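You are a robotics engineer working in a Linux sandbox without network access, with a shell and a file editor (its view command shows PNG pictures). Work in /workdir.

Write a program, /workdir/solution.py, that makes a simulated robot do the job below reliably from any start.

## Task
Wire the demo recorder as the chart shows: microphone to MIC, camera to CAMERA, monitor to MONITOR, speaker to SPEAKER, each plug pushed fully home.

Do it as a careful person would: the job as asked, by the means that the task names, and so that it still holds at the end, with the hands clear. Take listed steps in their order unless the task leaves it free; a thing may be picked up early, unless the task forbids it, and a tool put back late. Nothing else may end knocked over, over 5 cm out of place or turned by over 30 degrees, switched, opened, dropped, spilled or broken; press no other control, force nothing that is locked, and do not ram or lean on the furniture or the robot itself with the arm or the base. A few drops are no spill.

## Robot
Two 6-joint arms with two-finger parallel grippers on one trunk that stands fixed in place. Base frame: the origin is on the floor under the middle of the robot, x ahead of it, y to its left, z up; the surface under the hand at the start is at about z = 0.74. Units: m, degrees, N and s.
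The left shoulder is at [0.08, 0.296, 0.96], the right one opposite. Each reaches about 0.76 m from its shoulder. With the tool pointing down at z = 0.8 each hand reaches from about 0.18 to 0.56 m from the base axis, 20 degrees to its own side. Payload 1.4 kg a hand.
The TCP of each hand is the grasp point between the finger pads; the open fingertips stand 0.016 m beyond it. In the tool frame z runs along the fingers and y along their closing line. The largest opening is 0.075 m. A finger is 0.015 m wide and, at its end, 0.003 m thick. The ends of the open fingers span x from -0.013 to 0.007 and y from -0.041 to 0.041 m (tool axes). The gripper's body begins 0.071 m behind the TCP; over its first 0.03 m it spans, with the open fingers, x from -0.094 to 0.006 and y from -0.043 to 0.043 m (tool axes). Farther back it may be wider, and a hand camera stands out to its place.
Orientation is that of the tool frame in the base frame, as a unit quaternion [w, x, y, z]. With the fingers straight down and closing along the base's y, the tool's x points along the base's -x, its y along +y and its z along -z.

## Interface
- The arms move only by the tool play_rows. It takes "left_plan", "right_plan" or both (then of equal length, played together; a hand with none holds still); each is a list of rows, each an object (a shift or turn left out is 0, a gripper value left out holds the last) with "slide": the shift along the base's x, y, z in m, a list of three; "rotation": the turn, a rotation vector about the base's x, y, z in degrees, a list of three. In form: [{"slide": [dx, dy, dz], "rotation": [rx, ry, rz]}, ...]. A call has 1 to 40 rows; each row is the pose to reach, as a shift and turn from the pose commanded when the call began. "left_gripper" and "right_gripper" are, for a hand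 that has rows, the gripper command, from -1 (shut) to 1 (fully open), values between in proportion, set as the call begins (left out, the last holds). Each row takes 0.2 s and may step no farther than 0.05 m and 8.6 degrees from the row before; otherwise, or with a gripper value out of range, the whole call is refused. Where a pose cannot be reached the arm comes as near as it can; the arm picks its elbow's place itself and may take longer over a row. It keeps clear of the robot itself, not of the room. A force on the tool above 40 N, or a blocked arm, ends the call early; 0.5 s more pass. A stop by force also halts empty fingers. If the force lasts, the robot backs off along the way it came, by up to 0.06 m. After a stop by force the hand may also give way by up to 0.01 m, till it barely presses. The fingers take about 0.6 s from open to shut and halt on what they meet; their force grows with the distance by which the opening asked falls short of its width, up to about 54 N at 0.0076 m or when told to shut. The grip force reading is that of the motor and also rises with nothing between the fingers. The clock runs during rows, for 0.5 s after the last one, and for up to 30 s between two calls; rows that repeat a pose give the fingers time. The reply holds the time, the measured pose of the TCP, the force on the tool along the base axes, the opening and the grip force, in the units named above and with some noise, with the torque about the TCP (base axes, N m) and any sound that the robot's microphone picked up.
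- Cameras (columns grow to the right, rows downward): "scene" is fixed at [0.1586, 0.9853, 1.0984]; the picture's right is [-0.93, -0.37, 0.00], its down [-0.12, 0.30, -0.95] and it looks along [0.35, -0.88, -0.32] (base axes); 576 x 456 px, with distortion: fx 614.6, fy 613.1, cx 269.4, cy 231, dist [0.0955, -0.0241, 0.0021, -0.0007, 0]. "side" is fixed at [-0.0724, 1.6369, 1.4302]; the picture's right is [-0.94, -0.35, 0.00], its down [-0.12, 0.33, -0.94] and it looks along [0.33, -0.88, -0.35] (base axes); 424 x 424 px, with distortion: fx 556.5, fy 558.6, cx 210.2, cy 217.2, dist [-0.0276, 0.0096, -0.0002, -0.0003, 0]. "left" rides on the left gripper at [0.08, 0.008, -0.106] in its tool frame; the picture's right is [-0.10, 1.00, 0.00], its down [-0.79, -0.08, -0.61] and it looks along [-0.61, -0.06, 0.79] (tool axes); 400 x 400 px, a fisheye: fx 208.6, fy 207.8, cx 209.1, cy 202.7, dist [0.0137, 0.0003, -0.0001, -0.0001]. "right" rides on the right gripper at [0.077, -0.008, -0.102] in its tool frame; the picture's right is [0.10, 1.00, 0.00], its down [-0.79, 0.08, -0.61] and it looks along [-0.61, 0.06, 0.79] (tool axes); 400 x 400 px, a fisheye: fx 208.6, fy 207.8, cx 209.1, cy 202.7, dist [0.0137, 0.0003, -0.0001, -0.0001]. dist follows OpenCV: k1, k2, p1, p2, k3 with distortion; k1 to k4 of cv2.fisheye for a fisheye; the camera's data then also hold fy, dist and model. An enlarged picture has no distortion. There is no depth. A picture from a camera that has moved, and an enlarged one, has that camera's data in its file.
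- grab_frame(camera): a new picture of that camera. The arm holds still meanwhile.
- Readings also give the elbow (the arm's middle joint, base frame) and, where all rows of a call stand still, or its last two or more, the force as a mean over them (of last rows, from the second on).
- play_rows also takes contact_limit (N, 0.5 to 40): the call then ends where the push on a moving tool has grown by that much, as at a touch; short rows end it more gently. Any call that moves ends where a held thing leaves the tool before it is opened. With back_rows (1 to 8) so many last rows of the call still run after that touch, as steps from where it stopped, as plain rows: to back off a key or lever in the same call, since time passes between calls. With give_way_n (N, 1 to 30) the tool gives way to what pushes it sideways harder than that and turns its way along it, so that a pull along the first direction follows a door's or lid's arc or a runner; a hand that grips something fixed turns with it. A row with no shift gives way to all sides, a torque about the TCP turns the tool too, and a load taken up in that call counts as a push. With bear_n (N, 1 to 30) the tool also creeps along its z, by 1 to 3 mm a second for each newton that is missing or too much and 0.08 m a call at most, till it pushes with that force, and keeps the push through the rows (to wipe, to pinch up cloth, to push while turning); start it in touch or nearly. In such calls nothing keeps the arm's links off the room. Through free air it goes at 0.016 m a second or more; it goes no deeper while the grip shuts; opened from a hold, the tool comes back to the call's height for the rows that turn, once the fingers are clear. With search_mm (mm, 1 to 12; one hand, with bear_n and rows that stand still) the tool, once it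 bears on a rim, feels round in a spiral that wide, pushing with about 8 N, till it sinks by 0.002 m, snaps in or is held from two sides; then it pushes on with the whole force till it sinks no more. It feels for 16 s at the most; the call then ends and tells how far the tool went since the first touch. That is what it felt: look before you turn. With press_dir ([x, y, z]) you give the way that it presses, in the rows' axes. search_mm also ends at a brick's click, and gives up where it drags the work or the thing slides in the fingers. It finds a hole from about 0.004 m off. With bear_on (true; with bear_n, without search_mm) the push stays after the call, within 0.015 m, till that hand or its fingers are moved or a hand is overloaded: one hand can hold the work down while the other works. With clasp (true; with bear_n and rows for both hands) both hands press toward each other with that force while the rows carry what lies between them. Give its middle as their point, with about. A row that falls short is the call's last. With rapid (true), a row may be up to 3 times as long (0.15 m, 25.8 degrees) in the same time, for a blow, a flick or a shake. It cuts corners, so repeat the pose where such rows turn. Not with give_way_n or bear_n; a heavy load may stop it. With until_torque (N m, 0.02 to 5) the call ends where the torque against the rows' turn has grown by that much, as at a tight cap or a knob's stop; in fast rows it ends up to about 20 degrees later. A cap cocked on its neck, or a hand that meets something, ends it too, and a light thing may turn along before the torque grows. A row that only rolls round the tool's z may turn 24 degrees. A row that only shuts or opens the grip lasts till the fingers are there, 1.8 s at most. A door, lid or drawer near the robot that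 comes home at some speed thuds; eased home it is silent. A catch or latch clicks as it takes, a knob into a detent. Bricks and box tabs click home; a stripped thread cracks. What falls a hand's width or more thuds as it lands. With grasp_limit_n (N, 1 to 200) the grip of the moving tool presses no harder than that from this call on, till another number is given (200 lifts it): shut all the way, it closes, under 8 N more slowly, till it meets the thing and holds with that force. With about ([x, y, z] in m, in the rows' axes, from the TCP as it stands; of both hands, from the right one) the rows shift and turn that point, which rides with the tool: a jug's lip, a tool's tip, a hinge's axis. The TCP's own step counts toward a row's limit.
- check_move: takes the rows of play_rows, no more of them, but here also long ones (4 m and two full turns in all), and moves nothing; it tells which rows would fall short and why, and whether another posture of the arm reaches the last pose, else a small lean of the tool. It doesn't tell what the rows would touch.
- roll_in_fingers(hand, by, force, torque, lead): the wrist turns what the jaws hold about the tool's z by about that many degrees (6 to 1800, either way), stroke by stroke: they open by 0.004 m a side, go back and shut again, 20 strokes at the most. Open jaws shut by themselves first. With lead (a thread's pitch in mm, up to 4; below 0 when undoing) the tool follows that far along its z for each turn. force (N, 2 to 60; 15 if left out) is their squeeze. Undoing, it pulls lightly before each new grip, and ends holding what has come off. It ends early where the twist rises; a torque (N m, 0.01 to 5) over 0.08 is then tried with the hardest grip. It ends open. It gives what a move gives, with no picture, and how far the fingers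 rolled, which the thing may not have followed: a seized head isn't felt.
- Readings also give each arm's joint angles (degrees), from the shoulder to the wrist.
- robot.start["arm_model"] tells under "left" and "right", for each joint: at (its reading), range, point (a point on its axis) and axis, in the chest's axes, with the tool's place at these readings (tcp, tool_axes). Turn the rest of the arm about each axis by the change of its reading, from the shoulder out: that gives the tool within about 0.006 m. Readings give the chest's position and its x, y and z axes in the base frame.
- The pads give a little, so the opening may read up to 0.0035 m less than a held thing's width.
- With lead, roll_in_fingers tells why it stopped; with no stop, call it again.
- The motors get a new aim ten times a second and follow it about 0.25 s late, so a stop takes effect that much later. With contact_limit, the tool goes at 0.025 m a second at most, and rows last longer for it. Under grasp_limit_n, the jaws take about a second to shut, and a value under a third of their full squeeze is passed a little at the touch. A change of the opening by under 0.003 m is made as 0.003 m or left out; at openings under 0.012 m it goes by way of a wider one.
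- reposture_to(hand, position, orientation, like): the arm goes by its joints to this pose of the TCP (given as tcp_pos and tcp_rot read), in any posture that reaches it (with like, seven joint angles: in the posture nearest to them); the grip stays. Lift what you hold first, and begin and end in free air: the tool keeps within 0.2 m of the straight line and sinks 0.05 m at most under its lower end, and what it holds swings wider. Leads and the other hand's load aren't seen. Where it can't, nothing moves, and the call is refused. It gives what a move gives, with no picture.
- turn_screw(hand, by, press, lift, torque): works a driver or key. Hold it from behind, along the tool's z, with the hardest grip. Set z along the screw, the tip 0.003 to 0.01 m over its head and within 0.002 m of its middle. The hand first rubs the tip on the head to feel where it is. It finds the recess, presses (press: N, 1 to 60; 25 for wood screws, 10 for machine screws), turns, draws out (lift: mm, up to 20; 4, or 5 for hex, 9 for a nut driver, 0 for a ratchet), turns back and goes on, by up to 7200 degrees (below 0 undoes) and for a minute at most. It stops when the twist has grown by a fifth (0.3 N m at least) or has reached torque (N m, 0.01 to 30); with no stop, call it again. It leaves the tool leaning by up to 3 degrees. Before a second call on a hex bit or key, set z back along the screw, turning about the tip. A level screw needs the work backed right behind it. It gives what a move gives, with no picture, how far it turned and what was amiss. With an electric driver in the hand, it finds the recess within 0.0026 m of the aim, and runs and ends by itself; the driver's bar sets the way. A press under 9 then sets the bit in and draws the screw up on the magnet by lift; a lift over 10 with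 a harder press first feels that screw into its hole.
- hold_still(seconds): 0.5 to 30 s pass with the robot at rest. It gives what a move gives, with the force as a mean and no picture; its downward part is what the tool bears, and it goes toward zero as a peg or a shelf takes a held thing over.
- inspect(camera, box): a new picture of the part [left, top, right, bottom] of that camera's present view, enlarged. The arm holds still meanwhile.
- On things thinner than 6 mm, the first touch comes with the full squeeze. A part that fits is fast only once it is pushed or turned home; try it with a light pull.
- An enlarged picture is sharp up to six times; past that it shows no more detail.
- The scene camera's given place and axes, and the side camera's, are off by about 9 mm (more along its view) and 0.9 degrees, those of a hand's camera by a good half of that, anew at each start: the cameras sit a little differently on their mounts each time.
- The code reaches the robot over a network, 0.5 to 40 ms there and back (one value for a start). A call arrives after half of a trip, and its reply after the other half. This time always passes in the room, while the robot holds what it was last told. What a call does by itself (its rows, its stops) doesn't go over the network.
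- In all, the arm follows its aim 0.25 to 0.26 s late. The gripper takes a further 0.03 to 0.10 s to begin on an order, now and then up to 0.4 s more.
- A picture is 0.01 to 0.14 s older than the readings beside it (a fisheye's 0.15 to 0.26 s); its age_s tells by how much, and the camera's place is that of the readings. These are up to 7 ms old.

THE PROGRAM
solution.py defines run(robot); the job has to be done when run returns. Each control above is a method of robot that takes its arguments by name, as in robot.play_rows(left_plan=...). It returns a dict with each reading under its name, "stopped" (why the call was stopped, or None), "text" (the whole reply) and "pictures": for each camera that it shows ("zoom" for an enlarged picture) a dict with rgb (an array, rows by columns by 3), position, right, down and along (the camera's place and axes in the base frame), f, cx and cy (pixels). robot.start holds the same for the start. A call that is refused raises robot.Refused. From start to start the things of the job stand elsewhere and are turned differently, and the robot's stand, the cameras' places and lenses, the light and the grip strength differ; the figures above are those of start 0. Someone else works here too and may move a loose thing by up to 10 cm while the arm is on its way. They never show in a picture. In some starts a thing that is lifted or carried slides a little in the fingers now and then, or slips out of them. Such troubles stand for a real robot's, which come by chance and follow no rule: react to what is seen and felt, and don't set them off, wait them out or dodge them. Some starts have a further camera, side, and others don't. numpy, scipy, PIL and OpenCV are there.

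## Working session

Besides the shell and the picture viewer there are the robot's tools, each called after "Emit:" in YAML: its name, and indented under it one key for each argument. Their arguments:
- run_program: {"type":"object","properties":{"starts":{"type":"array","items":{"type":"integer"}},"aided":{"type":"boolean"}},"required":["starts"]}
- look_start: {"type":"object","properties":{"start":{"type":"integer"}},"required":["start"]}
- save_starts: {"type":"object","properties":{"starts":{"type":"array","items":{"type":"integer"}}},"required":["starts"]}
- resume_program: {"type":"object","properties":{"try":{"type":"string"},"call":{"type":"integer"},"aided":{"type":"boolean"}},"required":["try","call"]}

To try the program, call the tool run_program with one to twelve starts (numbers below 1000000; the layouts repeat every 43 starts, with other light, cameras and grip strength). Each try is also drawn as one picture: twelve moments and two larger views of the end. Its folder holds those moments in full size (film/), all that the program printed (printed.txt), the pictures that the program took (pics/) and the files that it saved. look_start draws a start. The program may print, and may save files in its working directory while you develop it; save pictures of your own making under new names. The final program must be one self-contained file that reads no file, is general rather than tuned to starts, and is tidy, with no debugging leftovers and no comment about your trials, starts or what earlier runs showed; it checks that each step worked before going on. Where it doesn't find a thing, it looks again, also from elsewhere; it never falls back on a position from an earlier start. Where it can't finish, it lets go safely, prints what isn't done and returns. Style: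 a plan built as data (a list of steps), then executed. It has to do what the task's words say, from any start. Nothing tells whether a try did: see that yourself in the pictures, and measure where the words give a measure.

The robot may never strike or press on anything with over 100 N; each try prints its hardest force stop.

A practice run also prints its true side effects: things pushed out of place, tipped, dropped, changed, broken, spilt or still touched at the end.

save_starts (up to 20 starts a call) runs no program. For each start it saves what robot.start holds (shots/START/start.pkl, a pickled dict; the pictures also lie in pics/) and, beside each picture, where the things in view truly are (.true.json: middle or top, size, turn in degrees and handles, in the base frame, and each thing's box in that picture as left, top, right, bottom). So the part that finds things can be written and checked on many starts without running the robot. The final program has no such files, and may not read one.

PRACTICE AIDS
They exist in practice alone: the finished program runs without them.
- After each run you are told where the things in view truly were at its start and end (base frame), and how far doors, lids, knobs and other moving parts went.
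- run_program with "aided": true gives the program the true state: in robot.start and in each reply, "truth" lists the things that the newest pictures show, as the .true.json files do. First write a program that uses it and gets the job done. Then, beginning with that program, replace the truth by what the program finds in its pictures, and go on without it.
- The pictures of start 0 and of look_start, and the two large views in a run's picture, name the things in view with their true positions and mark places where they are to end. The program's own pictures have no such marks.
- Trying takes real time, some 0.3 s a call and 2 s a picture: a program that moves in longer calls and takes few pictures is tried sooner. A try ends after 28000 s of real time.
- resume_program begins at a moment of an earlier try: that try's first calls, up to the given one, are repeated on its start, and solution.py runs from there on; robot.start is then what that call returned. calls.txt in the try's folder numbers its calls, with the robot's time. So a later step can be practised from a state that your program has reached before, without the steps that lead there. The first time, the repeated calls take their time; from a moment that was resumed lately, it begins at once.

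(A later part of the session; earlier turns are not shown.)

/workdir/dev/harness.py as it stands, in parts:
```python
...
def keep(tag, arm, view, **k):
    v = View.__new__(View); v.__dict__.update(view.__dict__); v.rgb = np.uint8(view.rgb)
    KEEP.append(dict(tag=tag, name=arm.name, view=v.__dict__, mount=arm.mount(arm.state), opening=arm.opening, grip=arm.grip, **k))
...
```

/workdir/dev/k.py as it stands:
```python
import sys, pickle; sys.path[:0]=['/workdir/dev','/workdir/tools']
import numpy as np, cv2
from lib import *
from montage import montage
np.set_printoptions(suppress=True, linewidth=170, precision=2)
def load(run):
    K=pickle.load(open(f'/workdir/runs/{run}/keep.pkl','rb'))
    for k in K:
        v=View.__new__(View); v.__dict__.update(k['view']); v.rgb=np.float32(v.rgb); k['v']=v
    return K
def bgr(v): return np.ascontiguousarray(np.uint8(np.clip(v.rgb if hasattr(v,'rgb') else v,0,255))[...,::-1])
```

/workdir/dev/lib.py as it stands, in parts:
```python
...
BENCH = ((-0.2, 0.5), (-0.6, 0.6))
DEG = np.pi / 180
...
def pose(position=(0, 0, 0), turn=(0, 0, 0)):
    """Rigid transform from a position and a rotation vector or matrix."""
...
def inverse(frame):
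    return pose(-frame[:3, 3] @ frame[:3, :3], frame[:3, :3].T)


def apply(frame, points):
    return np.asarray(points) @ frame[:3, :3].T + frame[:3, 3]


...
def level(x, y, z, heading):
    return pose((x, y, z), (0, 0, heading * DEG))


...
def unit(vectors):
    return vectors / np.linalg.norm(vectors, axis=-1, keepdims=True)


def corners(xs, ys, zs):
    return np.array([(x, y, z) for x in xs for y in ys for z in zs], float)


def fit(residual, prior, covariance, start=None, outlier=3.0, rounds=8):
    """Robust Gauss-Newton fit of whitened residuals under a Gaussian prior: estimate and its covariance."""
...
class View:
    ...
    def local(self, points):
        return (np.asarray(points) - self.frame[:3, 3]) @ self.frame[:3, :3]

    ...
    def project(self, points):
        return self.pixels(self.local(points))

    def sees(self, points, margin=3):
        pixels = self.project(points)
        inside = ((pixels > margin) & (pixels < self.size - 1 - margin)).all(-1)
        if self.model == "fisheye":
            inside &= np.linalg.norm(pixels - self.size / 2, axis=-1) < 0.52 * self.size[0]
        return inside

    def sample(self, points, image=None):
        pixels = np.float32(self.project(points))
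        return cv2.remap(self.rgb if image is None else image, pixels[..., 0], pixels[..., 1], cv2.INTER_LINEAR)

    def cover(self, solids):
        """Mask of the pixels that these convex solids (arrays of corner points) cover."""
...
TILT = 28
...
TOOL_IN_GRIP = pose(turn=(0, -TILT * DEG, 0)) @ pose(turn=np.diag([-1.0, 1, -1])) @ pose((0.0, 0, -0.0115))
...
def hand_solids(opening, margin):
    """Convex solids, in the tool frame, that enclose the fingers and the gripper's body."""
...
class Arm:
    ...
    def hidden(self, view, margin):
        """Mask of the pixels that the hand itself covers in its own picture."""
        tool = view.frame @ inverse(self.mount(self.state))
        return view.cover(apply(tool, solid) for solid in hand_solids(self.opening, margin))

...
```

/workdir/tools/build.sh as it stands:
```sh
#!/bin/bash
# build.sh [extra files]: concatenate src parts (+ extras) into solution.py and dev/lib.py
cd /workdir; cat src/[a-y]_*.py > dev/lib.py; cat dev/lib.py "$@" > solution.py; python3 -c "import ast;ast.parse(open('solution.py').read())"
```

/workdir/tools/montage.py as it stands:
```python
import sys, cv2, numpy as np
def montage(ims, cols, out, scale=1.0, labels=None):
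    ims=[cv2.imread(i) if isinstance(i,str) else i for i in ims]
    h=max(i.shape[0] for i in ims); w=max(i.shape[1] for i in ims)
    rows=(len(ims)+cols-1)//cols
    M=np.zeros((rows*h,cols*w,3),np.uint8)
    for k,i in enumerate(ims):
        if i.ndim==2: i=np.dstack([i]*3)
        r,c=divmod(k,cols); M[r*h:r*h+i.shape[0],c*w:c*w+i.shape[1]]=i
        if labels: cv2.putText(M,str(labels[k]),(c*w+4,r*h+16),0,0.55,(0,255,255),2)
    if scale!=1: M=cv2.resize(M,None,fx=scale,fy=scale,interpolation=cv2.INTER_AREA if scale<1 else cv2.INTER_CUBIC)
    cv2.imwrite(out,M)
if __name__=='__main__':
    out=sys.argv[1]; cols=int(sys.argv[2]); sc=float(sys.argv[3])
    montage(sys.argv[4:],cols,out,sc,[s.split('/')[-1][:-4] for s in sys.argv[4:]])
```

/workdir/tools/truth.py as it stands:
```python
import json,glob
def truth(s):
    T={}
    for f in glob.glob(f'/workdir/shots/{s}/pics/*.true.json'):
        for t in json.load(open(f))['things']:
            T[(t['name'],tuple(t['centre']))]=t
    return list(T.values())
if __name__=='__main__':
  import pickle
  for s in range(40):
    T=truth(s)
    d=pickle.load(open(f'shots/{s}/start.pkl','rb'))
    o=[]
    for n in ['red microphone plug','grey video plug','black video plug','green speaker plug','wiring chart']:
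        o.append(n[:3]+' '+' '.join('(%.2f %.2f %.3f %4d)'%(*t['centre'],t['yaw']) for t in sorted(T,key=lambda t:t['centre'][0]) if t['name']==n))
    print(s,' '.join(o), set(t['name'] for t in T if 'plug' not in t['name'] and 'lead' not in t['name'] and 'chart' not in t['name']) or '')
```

View /workdir/out/m1.png

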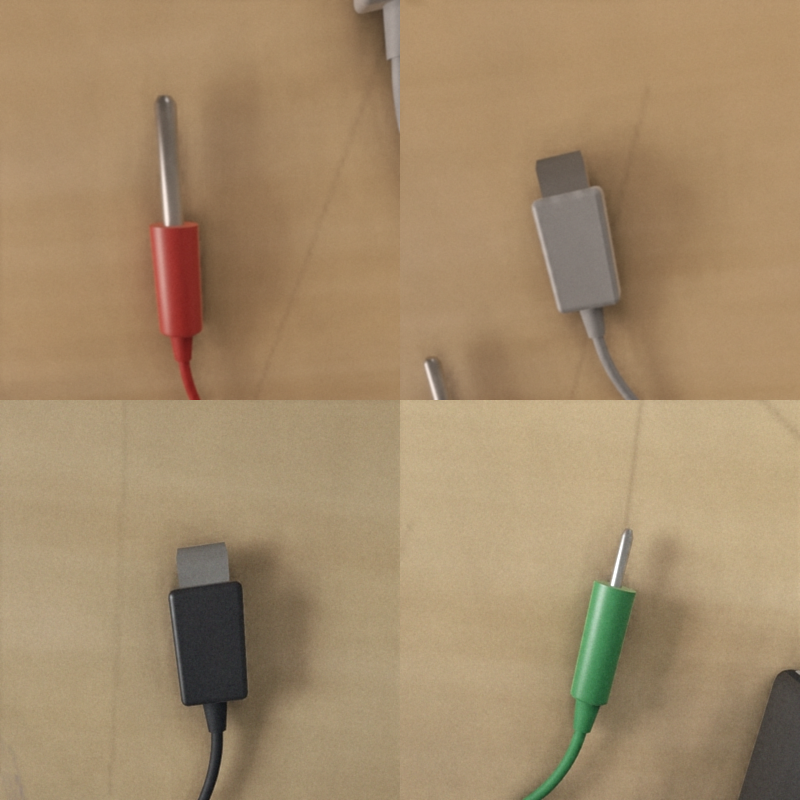

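View /workdir/out/m2.png

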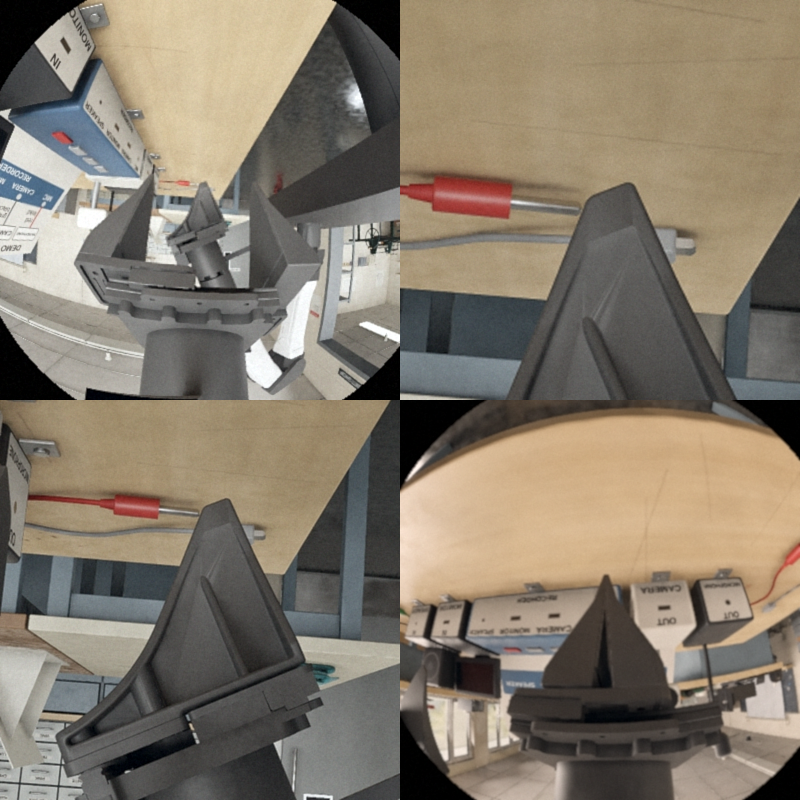

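View /workdir/start0/pics/000_scene.png

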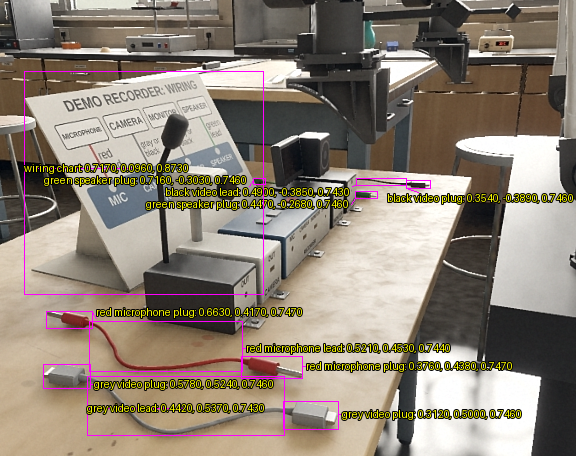

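```bash
cd /workdir && cat > dev/t_meas.py <<'EOF'
from k import *
K=load('010_start0')
ims=[]
for k in K:
    if k['tag']!='plug': continue
    v=k['v']; t=k['truth']; h=t['centre'][2]-0.74
    # centre ray
    ray=v.frame[:3,:3]@np.r_[(np.array([180,220.])-v.centre)/v.focal,1]; c=v.frame[:3,3]+ray*(h-v.frame[2,3])/ray[2]
    F=level(c[0],c[1],h,t['yaw']+90)
    a,b=np.mgrid[0.05:-0.05:-0.000125,0.025:-0.025:-0.000125]
    im=bgr(v.sample(apply(F,np.dstack([a,b,0*a]))))
    for i in range(0,800,40): cv2.line(im,(0,i),(12 if i%80 else 30,i),(0,255,255),1)
    for i in range(0,400,40): cv2.line(im,(i,0),(i,12 if i%80 else 30),(0,255,255),1)
    ims.append(im); print(t, 'cam',(v.frame[:3,3]-c)*1000)
montage(ims,4,'/workdir/out/m1.png')
EOF
cd dev && python3 t_meas.py
```

```text
{'name': 'red microphone plug', 'centre': [0.376, 0.438, 0.747], 'size': [0.015, 0.015, 0.072], 'yaw': 86.0, 'tilt': 90, 'foot_top_z': [0.74, 0.755]} cam [-18.68  16.83 156.7 ]
{'name': 'grey video plug', 'centre': [0.312, 0.5, 0.746], 'size': [0.021, 0.012, 0.051], 'yaw': 95.0, 'tilt': 90, 'foot_top_z': [0.74, 0.752]} cam [-15.36  15.67 156.32]
{'name': 'black video plug', 'centre': [0.354, -0.389, 0.746], 'size': [0.021, 0.012, 0.051], 'yaw': 102.0, 'tilt': 90, 'foot_top_z': [0.74, 0.752]} cam [-30.19   0.34 175.  ]
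{'name': 'green speaker plug', 'centre': [0.447, -0.268, 0.746], 'size': [0.012, 0.012, 0.056], 'yaw': 83.0, 'tilt': 90, 'foot_top_z': [0.74, 0.752]} cam [-29.47  -1.6  174.65]
```

View /workdir/out/m1.png

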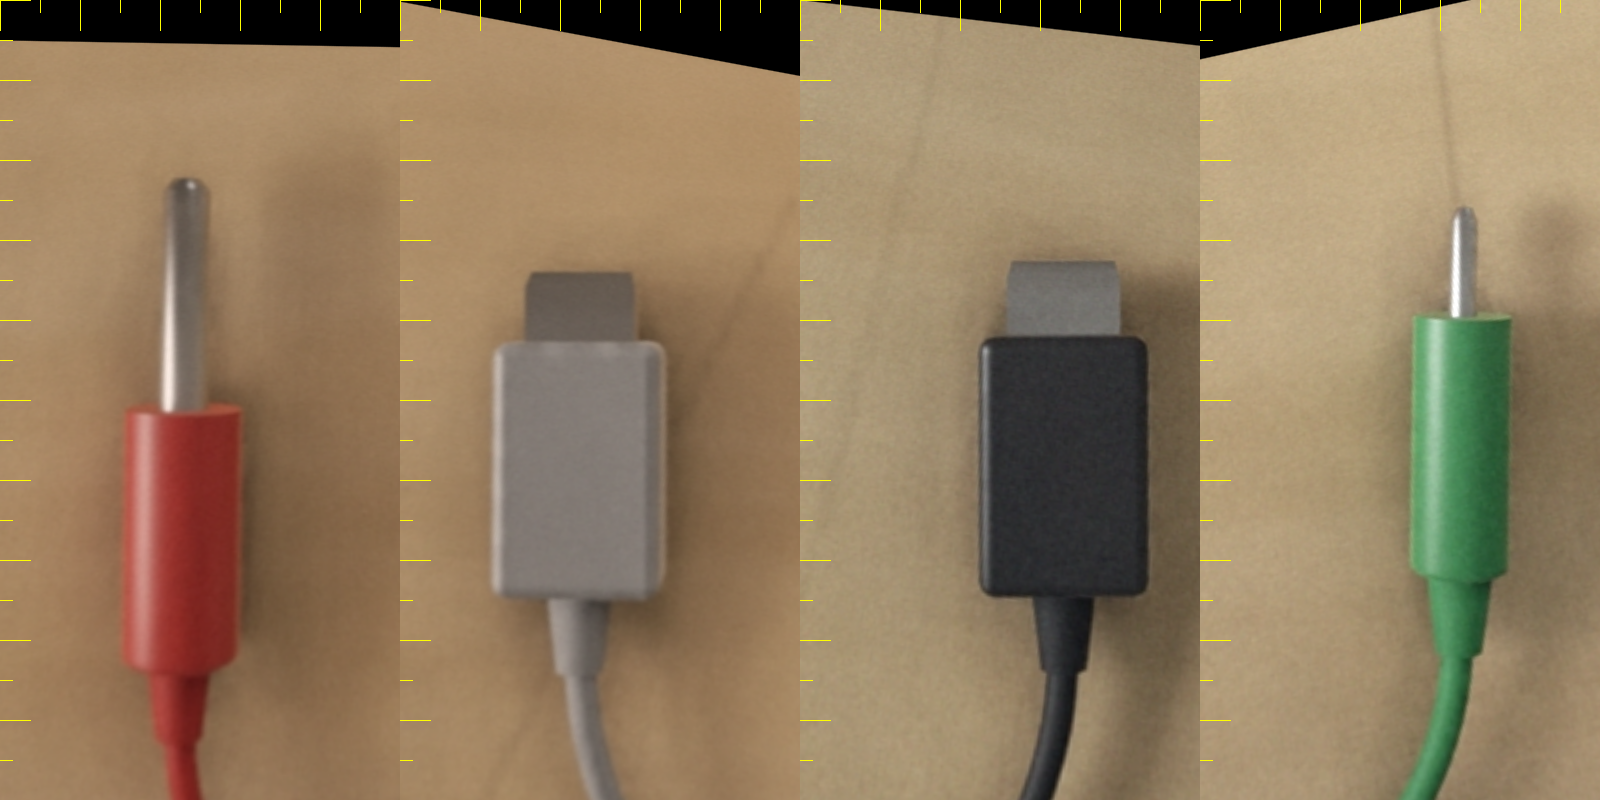

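```bash
cd /workdir
python3 - <<'EOF'
import sys; sys.path.insert(0,'tools')
from truth import truth
from montage import montage
import collections
c=collections.Counter()
for s in range(43):
    for t in truth(s):
        if 'plug' in t['name']: c[(t['name'],tuple(t['size']))]+=1
print(c)
montage([f'shots/{s}/pics/000_left.png' for s in range(43)]+[f'shots/{s}/pics/000_left.png' for s in (43,53,58,82,86)],8,'out/m1.png',0.5,list(range(43))+[43,53,58,82,86])
EOF
```

```text
Counter({('red microphone plug', (0.015, 0.015, 0.072)): 86, ('grey video plug', (0.021, 0.012, 0.051)): 86, ('black video plug', (0.021, 0.012, 0.051)): 86, ('green speaker plug', (0.012, 0.012, 0.056)): 85})
```

View /workdir/out/m1.png

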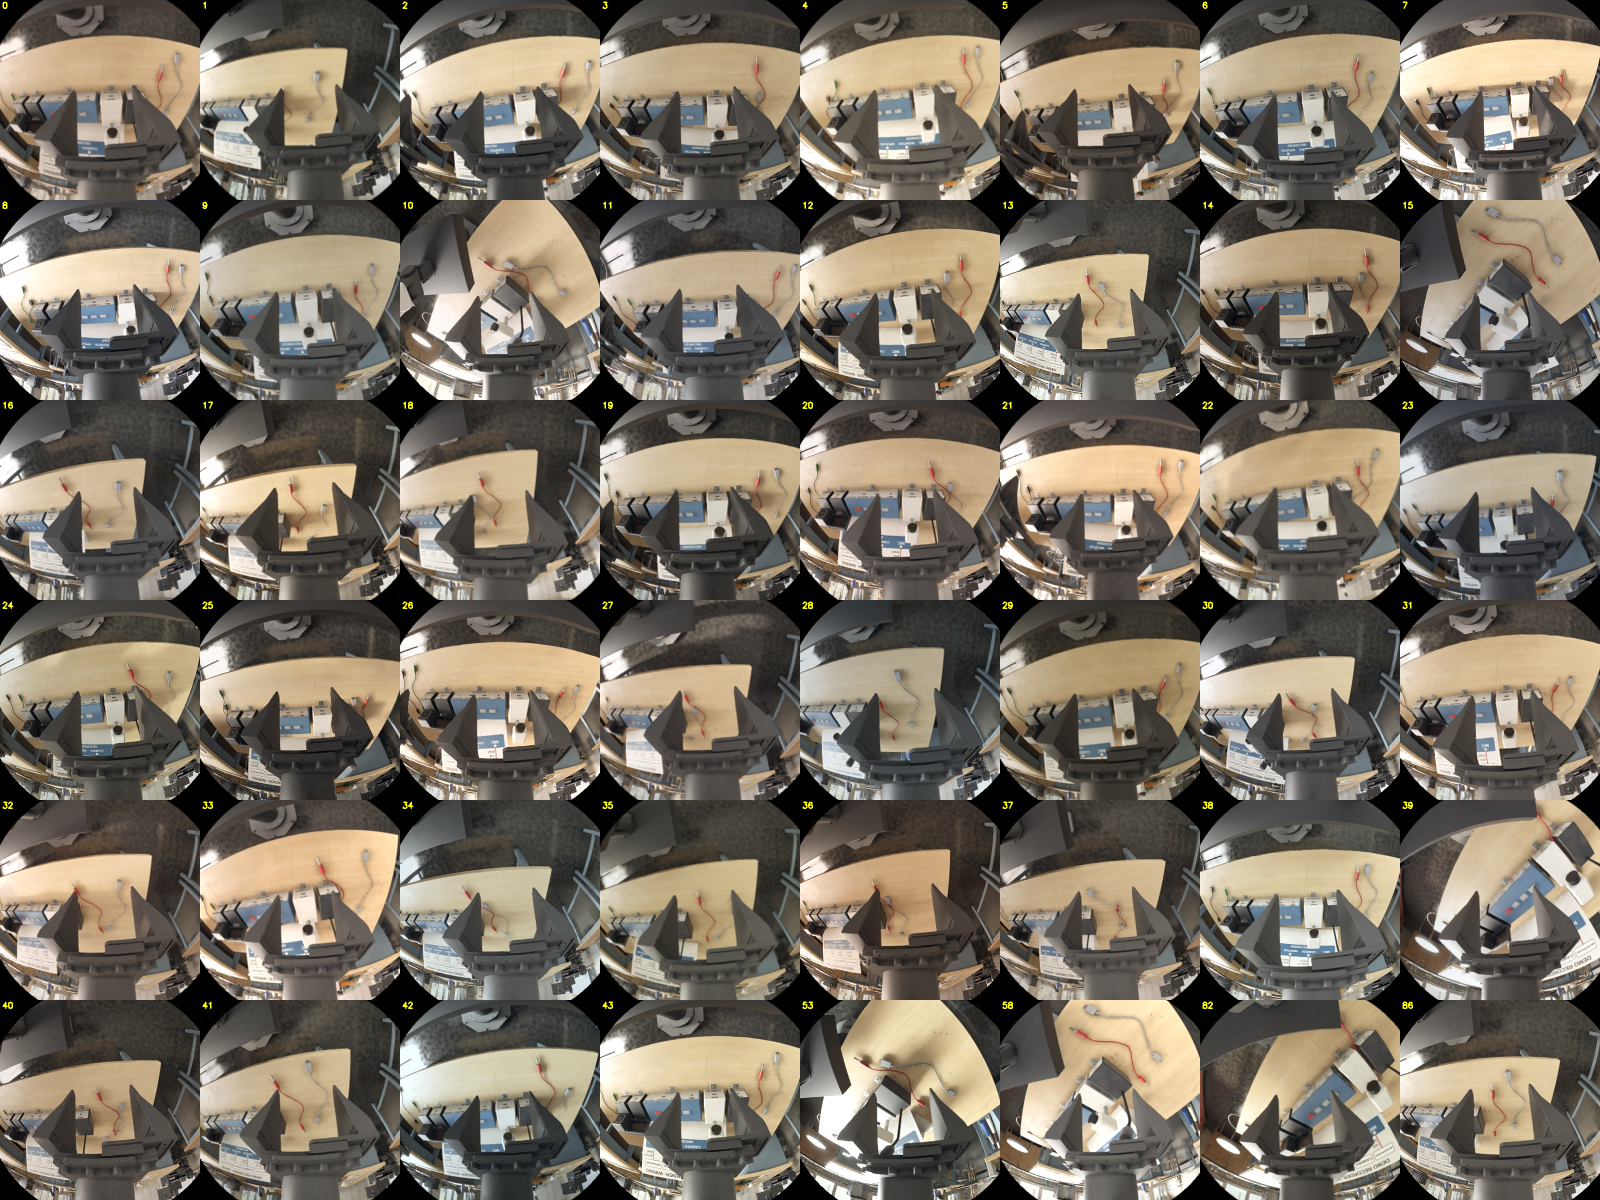

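```bash
cd /workdir/dev && cat > t_meas2.py <<'EOF'
from k import *
K=load('010_start0')
ims=[]
for i,ys in ((28,-0.004),(27,-0.002)):
    k=K[i]; v=k['v']; T=k['L']@TOOL_IN_GRIP
    z,x=np.mgrid[-0.09:0.03:0.0002,-0.10:0.03:0.0002]
    im=bgr(v.sample(apply(T,np.dstack([x,0*x+ys,z]))))
    for m in range(-100,31,10):
        c=(0,255,255) if m==0 else (0,160,0)
        cv2.line(im,((m+100)*5,0),((m+100)*5,600),c,1); cv2.line(im,(0,(m+90)*5),(650,(m+90)*5),c,1)
    ims.append(im); print(apply(inverse(T),v.frame[:3,3]))
montage(ims,2,'/workdir/out/m1.png')
class A: pass
ims=[]
for i in (3,16,29,1,2,14):
    k=K[i]; v=k['v']; tool=v.frame@inverse(k['mount'])
    m=v.cover(apply(tool,s) for s in hand_solids(k['opening'],0)); im=bgr(v)
    cs,_=cv2.findContours(np.uint8(m),cv2.RETR_LIST,cv2.CHAIN_APPROX_NONE); cv2.drawContours(im,cs,-1,(0,255,0),1); ims.append(im)
montage(ims,3,'/workdir/out/m2.png')
EOF
python3 t_meas2.py
```

```text
[-0.05 -0.35 -0.07]
[-0.05 -0.35 -0.07]
```

View /workdir/out/m1.png

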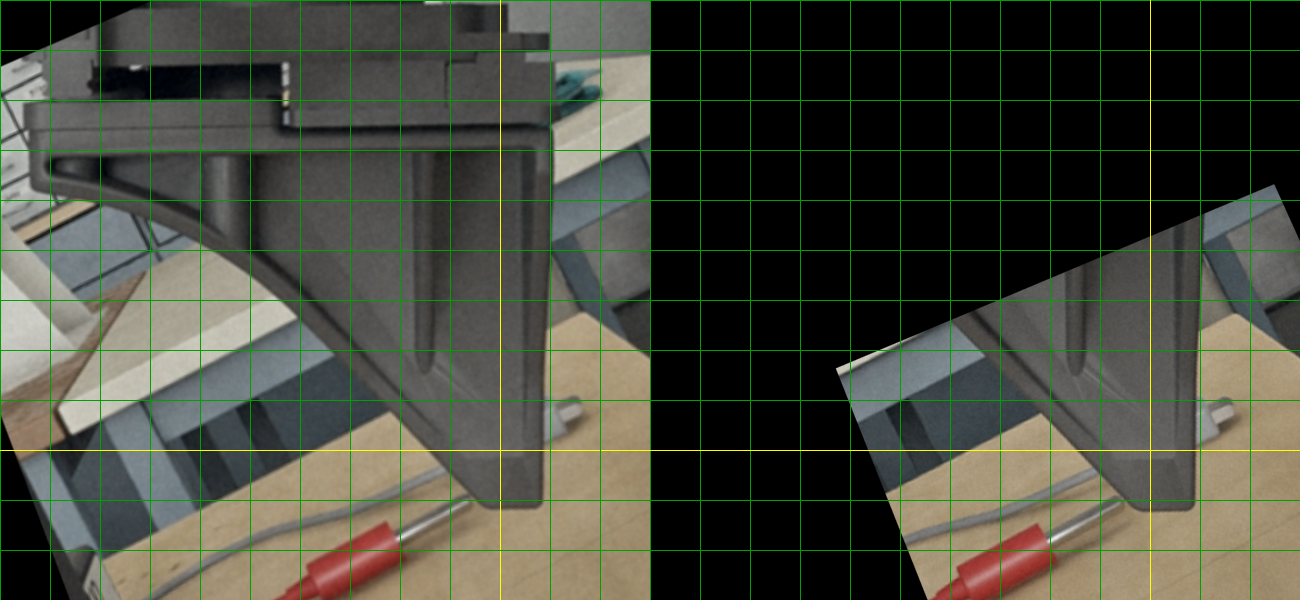

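View /workdir/out/m2.png

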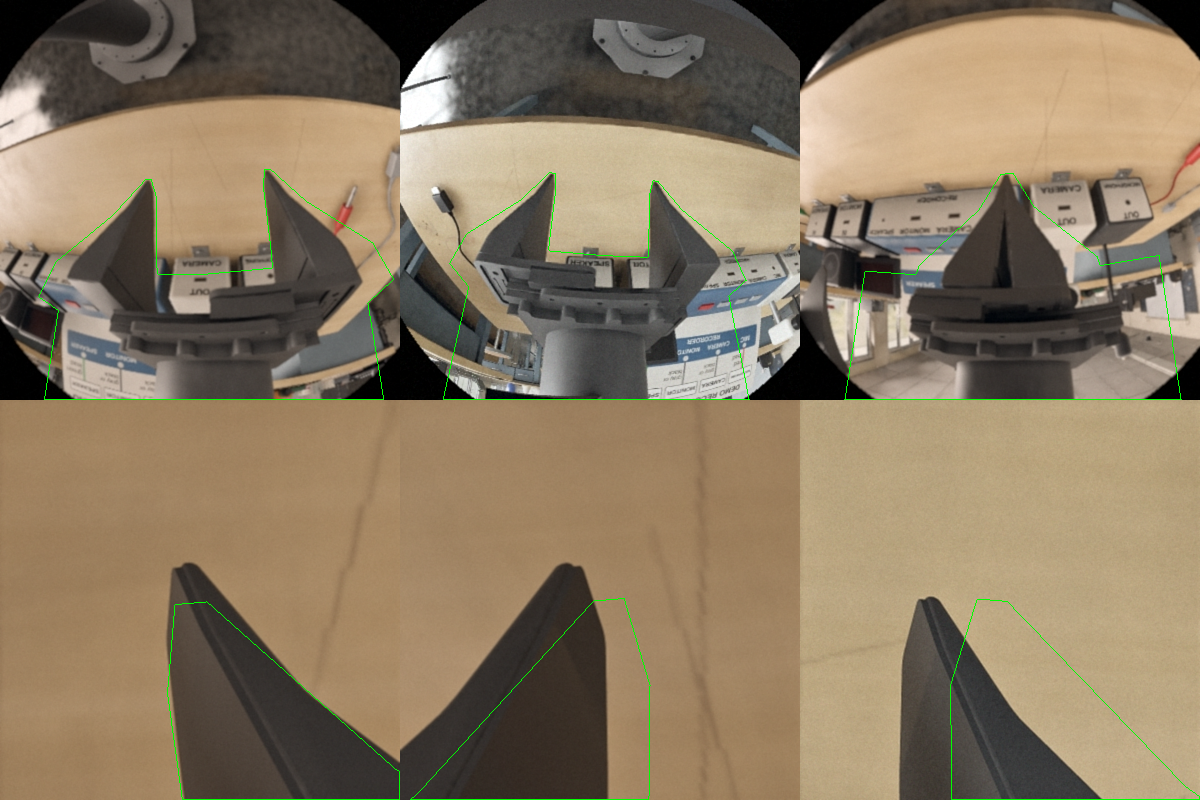

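```bash
cd /workdir
cat > src/d_plugs.py <<'EOF'


# ---------------------------------------------------------------- the plugs and how they are seen

# A plug's frame sits in the middle of its body, x toward the pin. Sections are (width, height).
Lead = namedtuple("Lead", "colour body pin pin_length")
RED = Lead("red", (0.0147, 0.0147), (0.0063, 0.0063), 0.030)
GREY = Lead("grey", (0.021, 0.012), (0.014, 0.0045), 0.009)
BLACK = Lead("black", (0.021, 0.012), (0.014, 0.0045), 0.009)
GREEN = Lead("green", (0.012, 0.012), (0.0035, 0.0035), 0.014)
BODY_END, RELIEF_END = 0.016, -0.026


def ring(x, width, height):
    """Points round a cross-section: a circle, or a rectangle with rounded corners."""
    angle = np.arange(24) * 15 * DEG + 7.5 * DEG
    round_part = np.c_[np.cos(angle), np.sin(angle)]
    radius = width / 2 if width == height else 0.0012
    return np.c_[np.full(24, x), np.sign(round_part) * (np.array([width, height]) / 2 - radius) + radius * round_part]


def plug_solids(lead):
    """Body, strain relief and pin, as convex solids."""
    tip, blunt = BODY_END + lead.pin_length, np.array(lead.pin) - 0.4 * lead.pin[1]
    return (np.vstack([ring(-BODY_END, *lead.body), ring(BODY_END, *lead.body)]),
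            np.vstack([ring(RELIEF_END, 0.0055, 0.0055), ring(-BODY_END, 0.008, 0.008)]),
            np.vstack([ring(BODY_END, *lead.pin), ring(tip - 0.3 * lead.pin[1], *lead.pin), ring(tip, *blunt)]))


def ramp(values, low, high):
    return np.float32(np.clip((values - low) / (high - low), 0, 1))


def likeness(view, lead, hidden):
    """Per pixel, from 0 to 1: how much it looks like this lead's plastic, and how little like the bench."""
    tones = np.log(cv2.GaussianBlur(view.rgb, (0, 0), 1.0 if view.model is None else 0.5) + 10)
    free = tones[~hidden & (view.rgb.sum(2) > 150)][::7]
    warmth = np.where(abs(free[:, 0] - free[:, 1] - 0.12) < 0.22, free[:, 0] - free[:, 2], -1)
    wood = np.median(free[warmth >= np.percentile(warmth, 75) - 0.08], axis=0)
    red, green, blue = (tones - wood).transpose(2, 0, 1)
    neutral = ramp(blue - red, 0.06, 0.26)
    plain = ramp(abs(red - green), 0.5, 0.3)
    plastic = {"red": ramp(red - green, 0.15, 0.55), "green": ramp(green - red, 0.2, 0.55),
               "grey": neutral * plain * ramp(green, -0.95, -0.7),
               "black": ramp(red, -0.55, -1.0) * plain}[lead.colour]
    return plastic, np.maximum(neutral, ramp(red, -0.55, -0.9))


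def outline(view, solids, plug, hidden):
    """Points of the plug (in its frame) on its silhouette, their outward normals in the picture, and their solids."""
    shapes = [np.float32(view.project(apply(plug, solid))) for solid in solids]
    hulls = [cv2.convexHull(shape, returnPoints=False)[:, 0] for shape in shapes]
    spacing = 0.0012 * view.focal[0] / np.linalg.norm(view.local(plug[:3, 3]))
    found = []
    for part, (solid, shape, hull) in enumerate(zip(solids, shapes, hulls)):
        closed = np.r_[hull, hull[0]]
        run = np.r_[0, np.cumsum(np.linalg.norm(np.diff(shape[closed], axis=0), axis=1))]
        for place in np.arange(spacing / 2, run[-1], spacing):
            edge = np.searchsorted(run, place) - 1
            share = (place - run[edge]) / (run[edge + 1] - run[edge])
            first, second = closed[edge:edge + 2]
            pixel = shape[first] + share * (shape[second] - shape[first])
            normal = unit((shape[second] - shape[first])[::-1] * (1, -1))
            normal *= np.sign(normal @ (pixel - shape.mean(0)))
            beyond = pixel + 0.7 * spacing * normal
            if not (0 <= beyond.min() and (beyond < view.size - 1).all()) or hidden[int(beyond[1]), int(beyond[0])]:
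                continue
            if all(cv2.pointPolygonTest(shapes[other][hulls[other]], beyond.tolist(), False) < 0
                   for other in range(len(solids)) if other != part):
                found.append((solid[first] + share * (solid[second] - solid[first]), normal, part))
    return [np.array(column) for column in zip(*found)] if len(found) > 8 else None


def fit_plug(view, lead, guess, spread, hidden, reaches=(0.005, 0.003, 0.0015, 0.001)):
    """Fits a plug's silhouette to a picture: its pose, and the share of the silhouette that was found there."""
    images, solids = likeness(view, lead, hidden), plug_solids(lead)
    state, agreed = np.zeros(6), 0
    for reach in reaches:
        edge = outline(view, solids, guess @ pose(*state.reshape(2, 3)), hidden)
        if edge is None:
            return guess, 0
        points, normals, parts = edge

        def pixels(trial):
            return view.project(apply(guess @ pose(*trial.reshape(2, 3)), points))

        step = 0.0002 * view.focal[0] / np.linalg.norm(view.local(guess[:3, 3]))
        offsets = np.arange(-int(reach / 0.0002) - 5, int(reach / 0.0002) + 6) * step
        lines = np.float32(pixels(state)[:, None] + offsets[:, None] * normals[:, None])
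        plastic, foreign = (cv2.remap(image, lines[..., 0], lines[..., 1], cv2.INTER_LINEAR,
                                      borderMode=cv2.BORDER_REPLICATE) for image in images)
        kernel = np.float32([[1, 2, 3, 4, 5, 0, -5, -4, -3, -2, -1]]) / 15
        drops = cv2.filter2D(np.where(parts[:, None] == 2, foreign, plastic), -1, kernel)[:, 5:-5]
        offsets = offsets[5:-5]
        best = (drops * (1 - 0.3 * (offsets / offsets[-1]) ** 2)).argmax(1)
        near = np.maximum(drops, 0) ** 2 * (abs(offsets - offsets[best][:, None]) < 2.5 * step) + 1e-9
        seen = pixels(state) + (near @ offsets / near.sum(1))[:, None] * normals
        weight = ramp(drops.max(1), 0.2, 0.6) * np.where(parts == 2, 0.6, 1)

        def errors(trial):
            return ((pixels(trial) - seen) * normals).sum(1) / (1.5 * step)

        state = fit(lambda trial: errors(trial) * weight, np.zeros(6), np.diag(np.square(spread)), state, 2.0, 4)[0]
        agreed = np.mean(((abs(errors(state)) < 2.2) * (weight > 0.3))[parts < 2]) if (parts < 2).any() else 0
    return guess @ pose(*state.reshape(2, 3)), agreed


def spot_plugs(view, lead, hidden):
    """Likely poses of this lead's plugs on the bench, with their scores, best first."""
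    step, half = 0.001, 30
    x, y = np.mgrid[BENCH[0][0]:BENCH[0][1]:step, -0.25:0.25:step]
    plane = np.dstack([x, y + view.frame[1, 3], np.full_like(x, lead.body[1] / 2)])
    steep = unit(view.frame[:3, 3] - plane)[..., 2] > 0.5
    shown = np.float32(view.sees(plane) & steep & (view.sample(plane, np.float32(hidden)) == 0))
    plastic = view.sample(plane, likeness(view, lead, hidden)[0]) * shown
    offsets = np.dstack(np.mgrid[-half:half + 1, -half:half + 1] * step)
    scores = []
    for heading in range(0, 360, 10):
        ahead, aside = (offsets @ level(0, 0, 0, heading)[:2, :2]).transpose(2, 0, 1)
        aside = abs(aside) - lead.body[0] / 2
        body = (abs(ahead) < BODY_END) & (aside < 0)
        relief = (ahead < -BODY_END) & (ahead > RELIEF_END - 0.003) & (aside < 0.003 - lead.body[0] / 2)
        around = (abs(ahead) < 0.027) & (aside < 0.009) & (aside > 0.003)
        around |= (abs(abs(ahead) - 0.023) < 0.004) & (aside > 0.006 - lead.body[0] / 2) & (aside < 0.003) & (ahead < 0)
        around |= (abs(ahead - (0.028 if lead is GREY else 0.023)) < 0.004) & (aside < 0.003)
        shape = 0.85 * body / body.sum() + 0.15 * relief / relief.sum() - around / around.sum()
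        scores.append(cv2.filter2D(plastic, -1, np.float32(shape), borderType=cv2.BORDER_CONSTANT))
    best, turn, found = np.max(scores, axis=0), np.argmax(scores, axis=0), []
    while best.max() > 0.4 and len(found) < 4:
        at = np.unravel_index(best.argmax(), best.shape)
        found.append((best[at], level(*plane[at], 10 * turn[at])))
        best[np.linalg.norm(plane - plane[at], axis=2) < 0.022] = 0
    return found
EOF
tools/build.sh && cat >> dev/k.py <<'EOF'
def draw_plug(im,v,lead,P,col=(255,255,0)):
    for s in plug_solids(lead):
        h=cv2.convexHull(np.int32(v.project(apply(P,s))*16)); cv2.polylines(im,[h],True,col,1,cv2.LINE_AA,shift=4)
    return im
def hid(k,margin=0.002):
    v=k['v']; tool=v.frame@inverse(k['mount'])
    return v.cover(apply(tool,s) for s in hand_solids(k['opening'],margin))
def show(T): return '(%.1f %.1f %.1f | %.1f %.1f %.1f)' % (*T[:3, 3] * 1000, *Rotation.from_matrix(T[:3, :3]).as_euler('ZYX', degrees=True))
EOF
cat > dev/t_plug.py <<'EOF'
from k import *
import time
K=load('010_start0'); ims=[]
for i,lead in ((9,RED),(11,GREY),(22,BLACK),(24,GREEN)):
    k=K[i]; v=k['v']; t0=time.time(); F=spot_plugs(v,lead,hid(k)); im=bgr(v); print(lead.colour,'%.2f'%(time.time()-t0),[(round(s,2),show(P)) for s,P in F])
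    for s,P in F: draw_plug(im,v,lead,P)
    k=K[i+1]; v=k['v']; P=min((P for s,P in F),key=lambda P:P[0,3]); t0=time.time()
    Q,q=fit_plug(v,lead,P,[.005,.005,.0005,1*DEG,1*DEG,10*DEG],hid(k)); print(show(Q),q,'%.2f'%(time.time()-t0))
    print('   flipped',fit_plug(v,lead,P@level(0,0,0,180),[.005,.005,.0005,1*DEG,1*DEG,10*DEG],hid(k))[1])
    ims+=[im,draw_plug(draw_plug(bgr(v),v,lead,P,(0,0,255)),v,lead,Q),np.uint8(255*likeness(v,lead,hid(k))[0]),np.uint8(255*likeness(v,lead,hid(k))[1])]
montage(ims,4,'/workdir/out/m1.png',0.8)
EOF
cd dev && python3 t_plug.py
```

```text
red 0.72 [(np.float32(0.75), '(-59.0 356.7 7.3 | 170.0 0.0 0.0)'), (np.float32(0.48), '(-37.0 352.7 7.3 | -10.0 0.0 0.0)')]
(-57.6 355.4 7.1 | 167.4 0.2 0.5) 0.3069306930693069 0.05
   flipped 0.2702702702702703
grey 0.69 [(np.float32(0.87), '(-132.0 419.3 6.0 | -170.0 0.0 0.0)'), (np.float32(0.58), '(-114.0 669.3 6.0 | 70.0 0.0 0.0)'), (np.float32(0.55), '(-88.0 656.3 6.0 | -110.0 0.0 0.0)'), (np.float32(0.45), '(-110.0 421.3 6.0 | 0.0 0.0 0.0)')]
(-129.0 416.3 2.8 | -175.1 2.6 1.9) 0.8849557522123894 0.04
   flipped 0.6129032258064516
black 0.62 [(np.float32(0.89), '(-94.0 -476.2 6.0 | -170.0 0.0 0.0)'), (np.float32(0.73), '(57.0 -716.2 6.0 | -60.0 0.0 0.0)'), (np.float32(0.72), '(20.0 -292.2 6.0 | -130.0 0.0 0.0)'), (np.float32(0.63), '(-59.0 -677.2 6.0 | -70.0 0.0 0.0)')]
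(-91.5 -473.1 1.6 | -168.1 3.3 6.9) 0.8818181818181818 0.04
   flipped 0.6551724137931034
green 0.61 [(np.float32(0.7), '(1.0 -351.3 6.0 | 170.0 0.0 0.0)'), (np.float32(0.47), '(23.0 -352.3 6.0 | 0.0 0.0 0.0)')]
(2.3 -354.1 4.1 | 172.4 -0.4 -0.7) 0.9090909090909091 0.04
   flipped 0.6481481481481481
```

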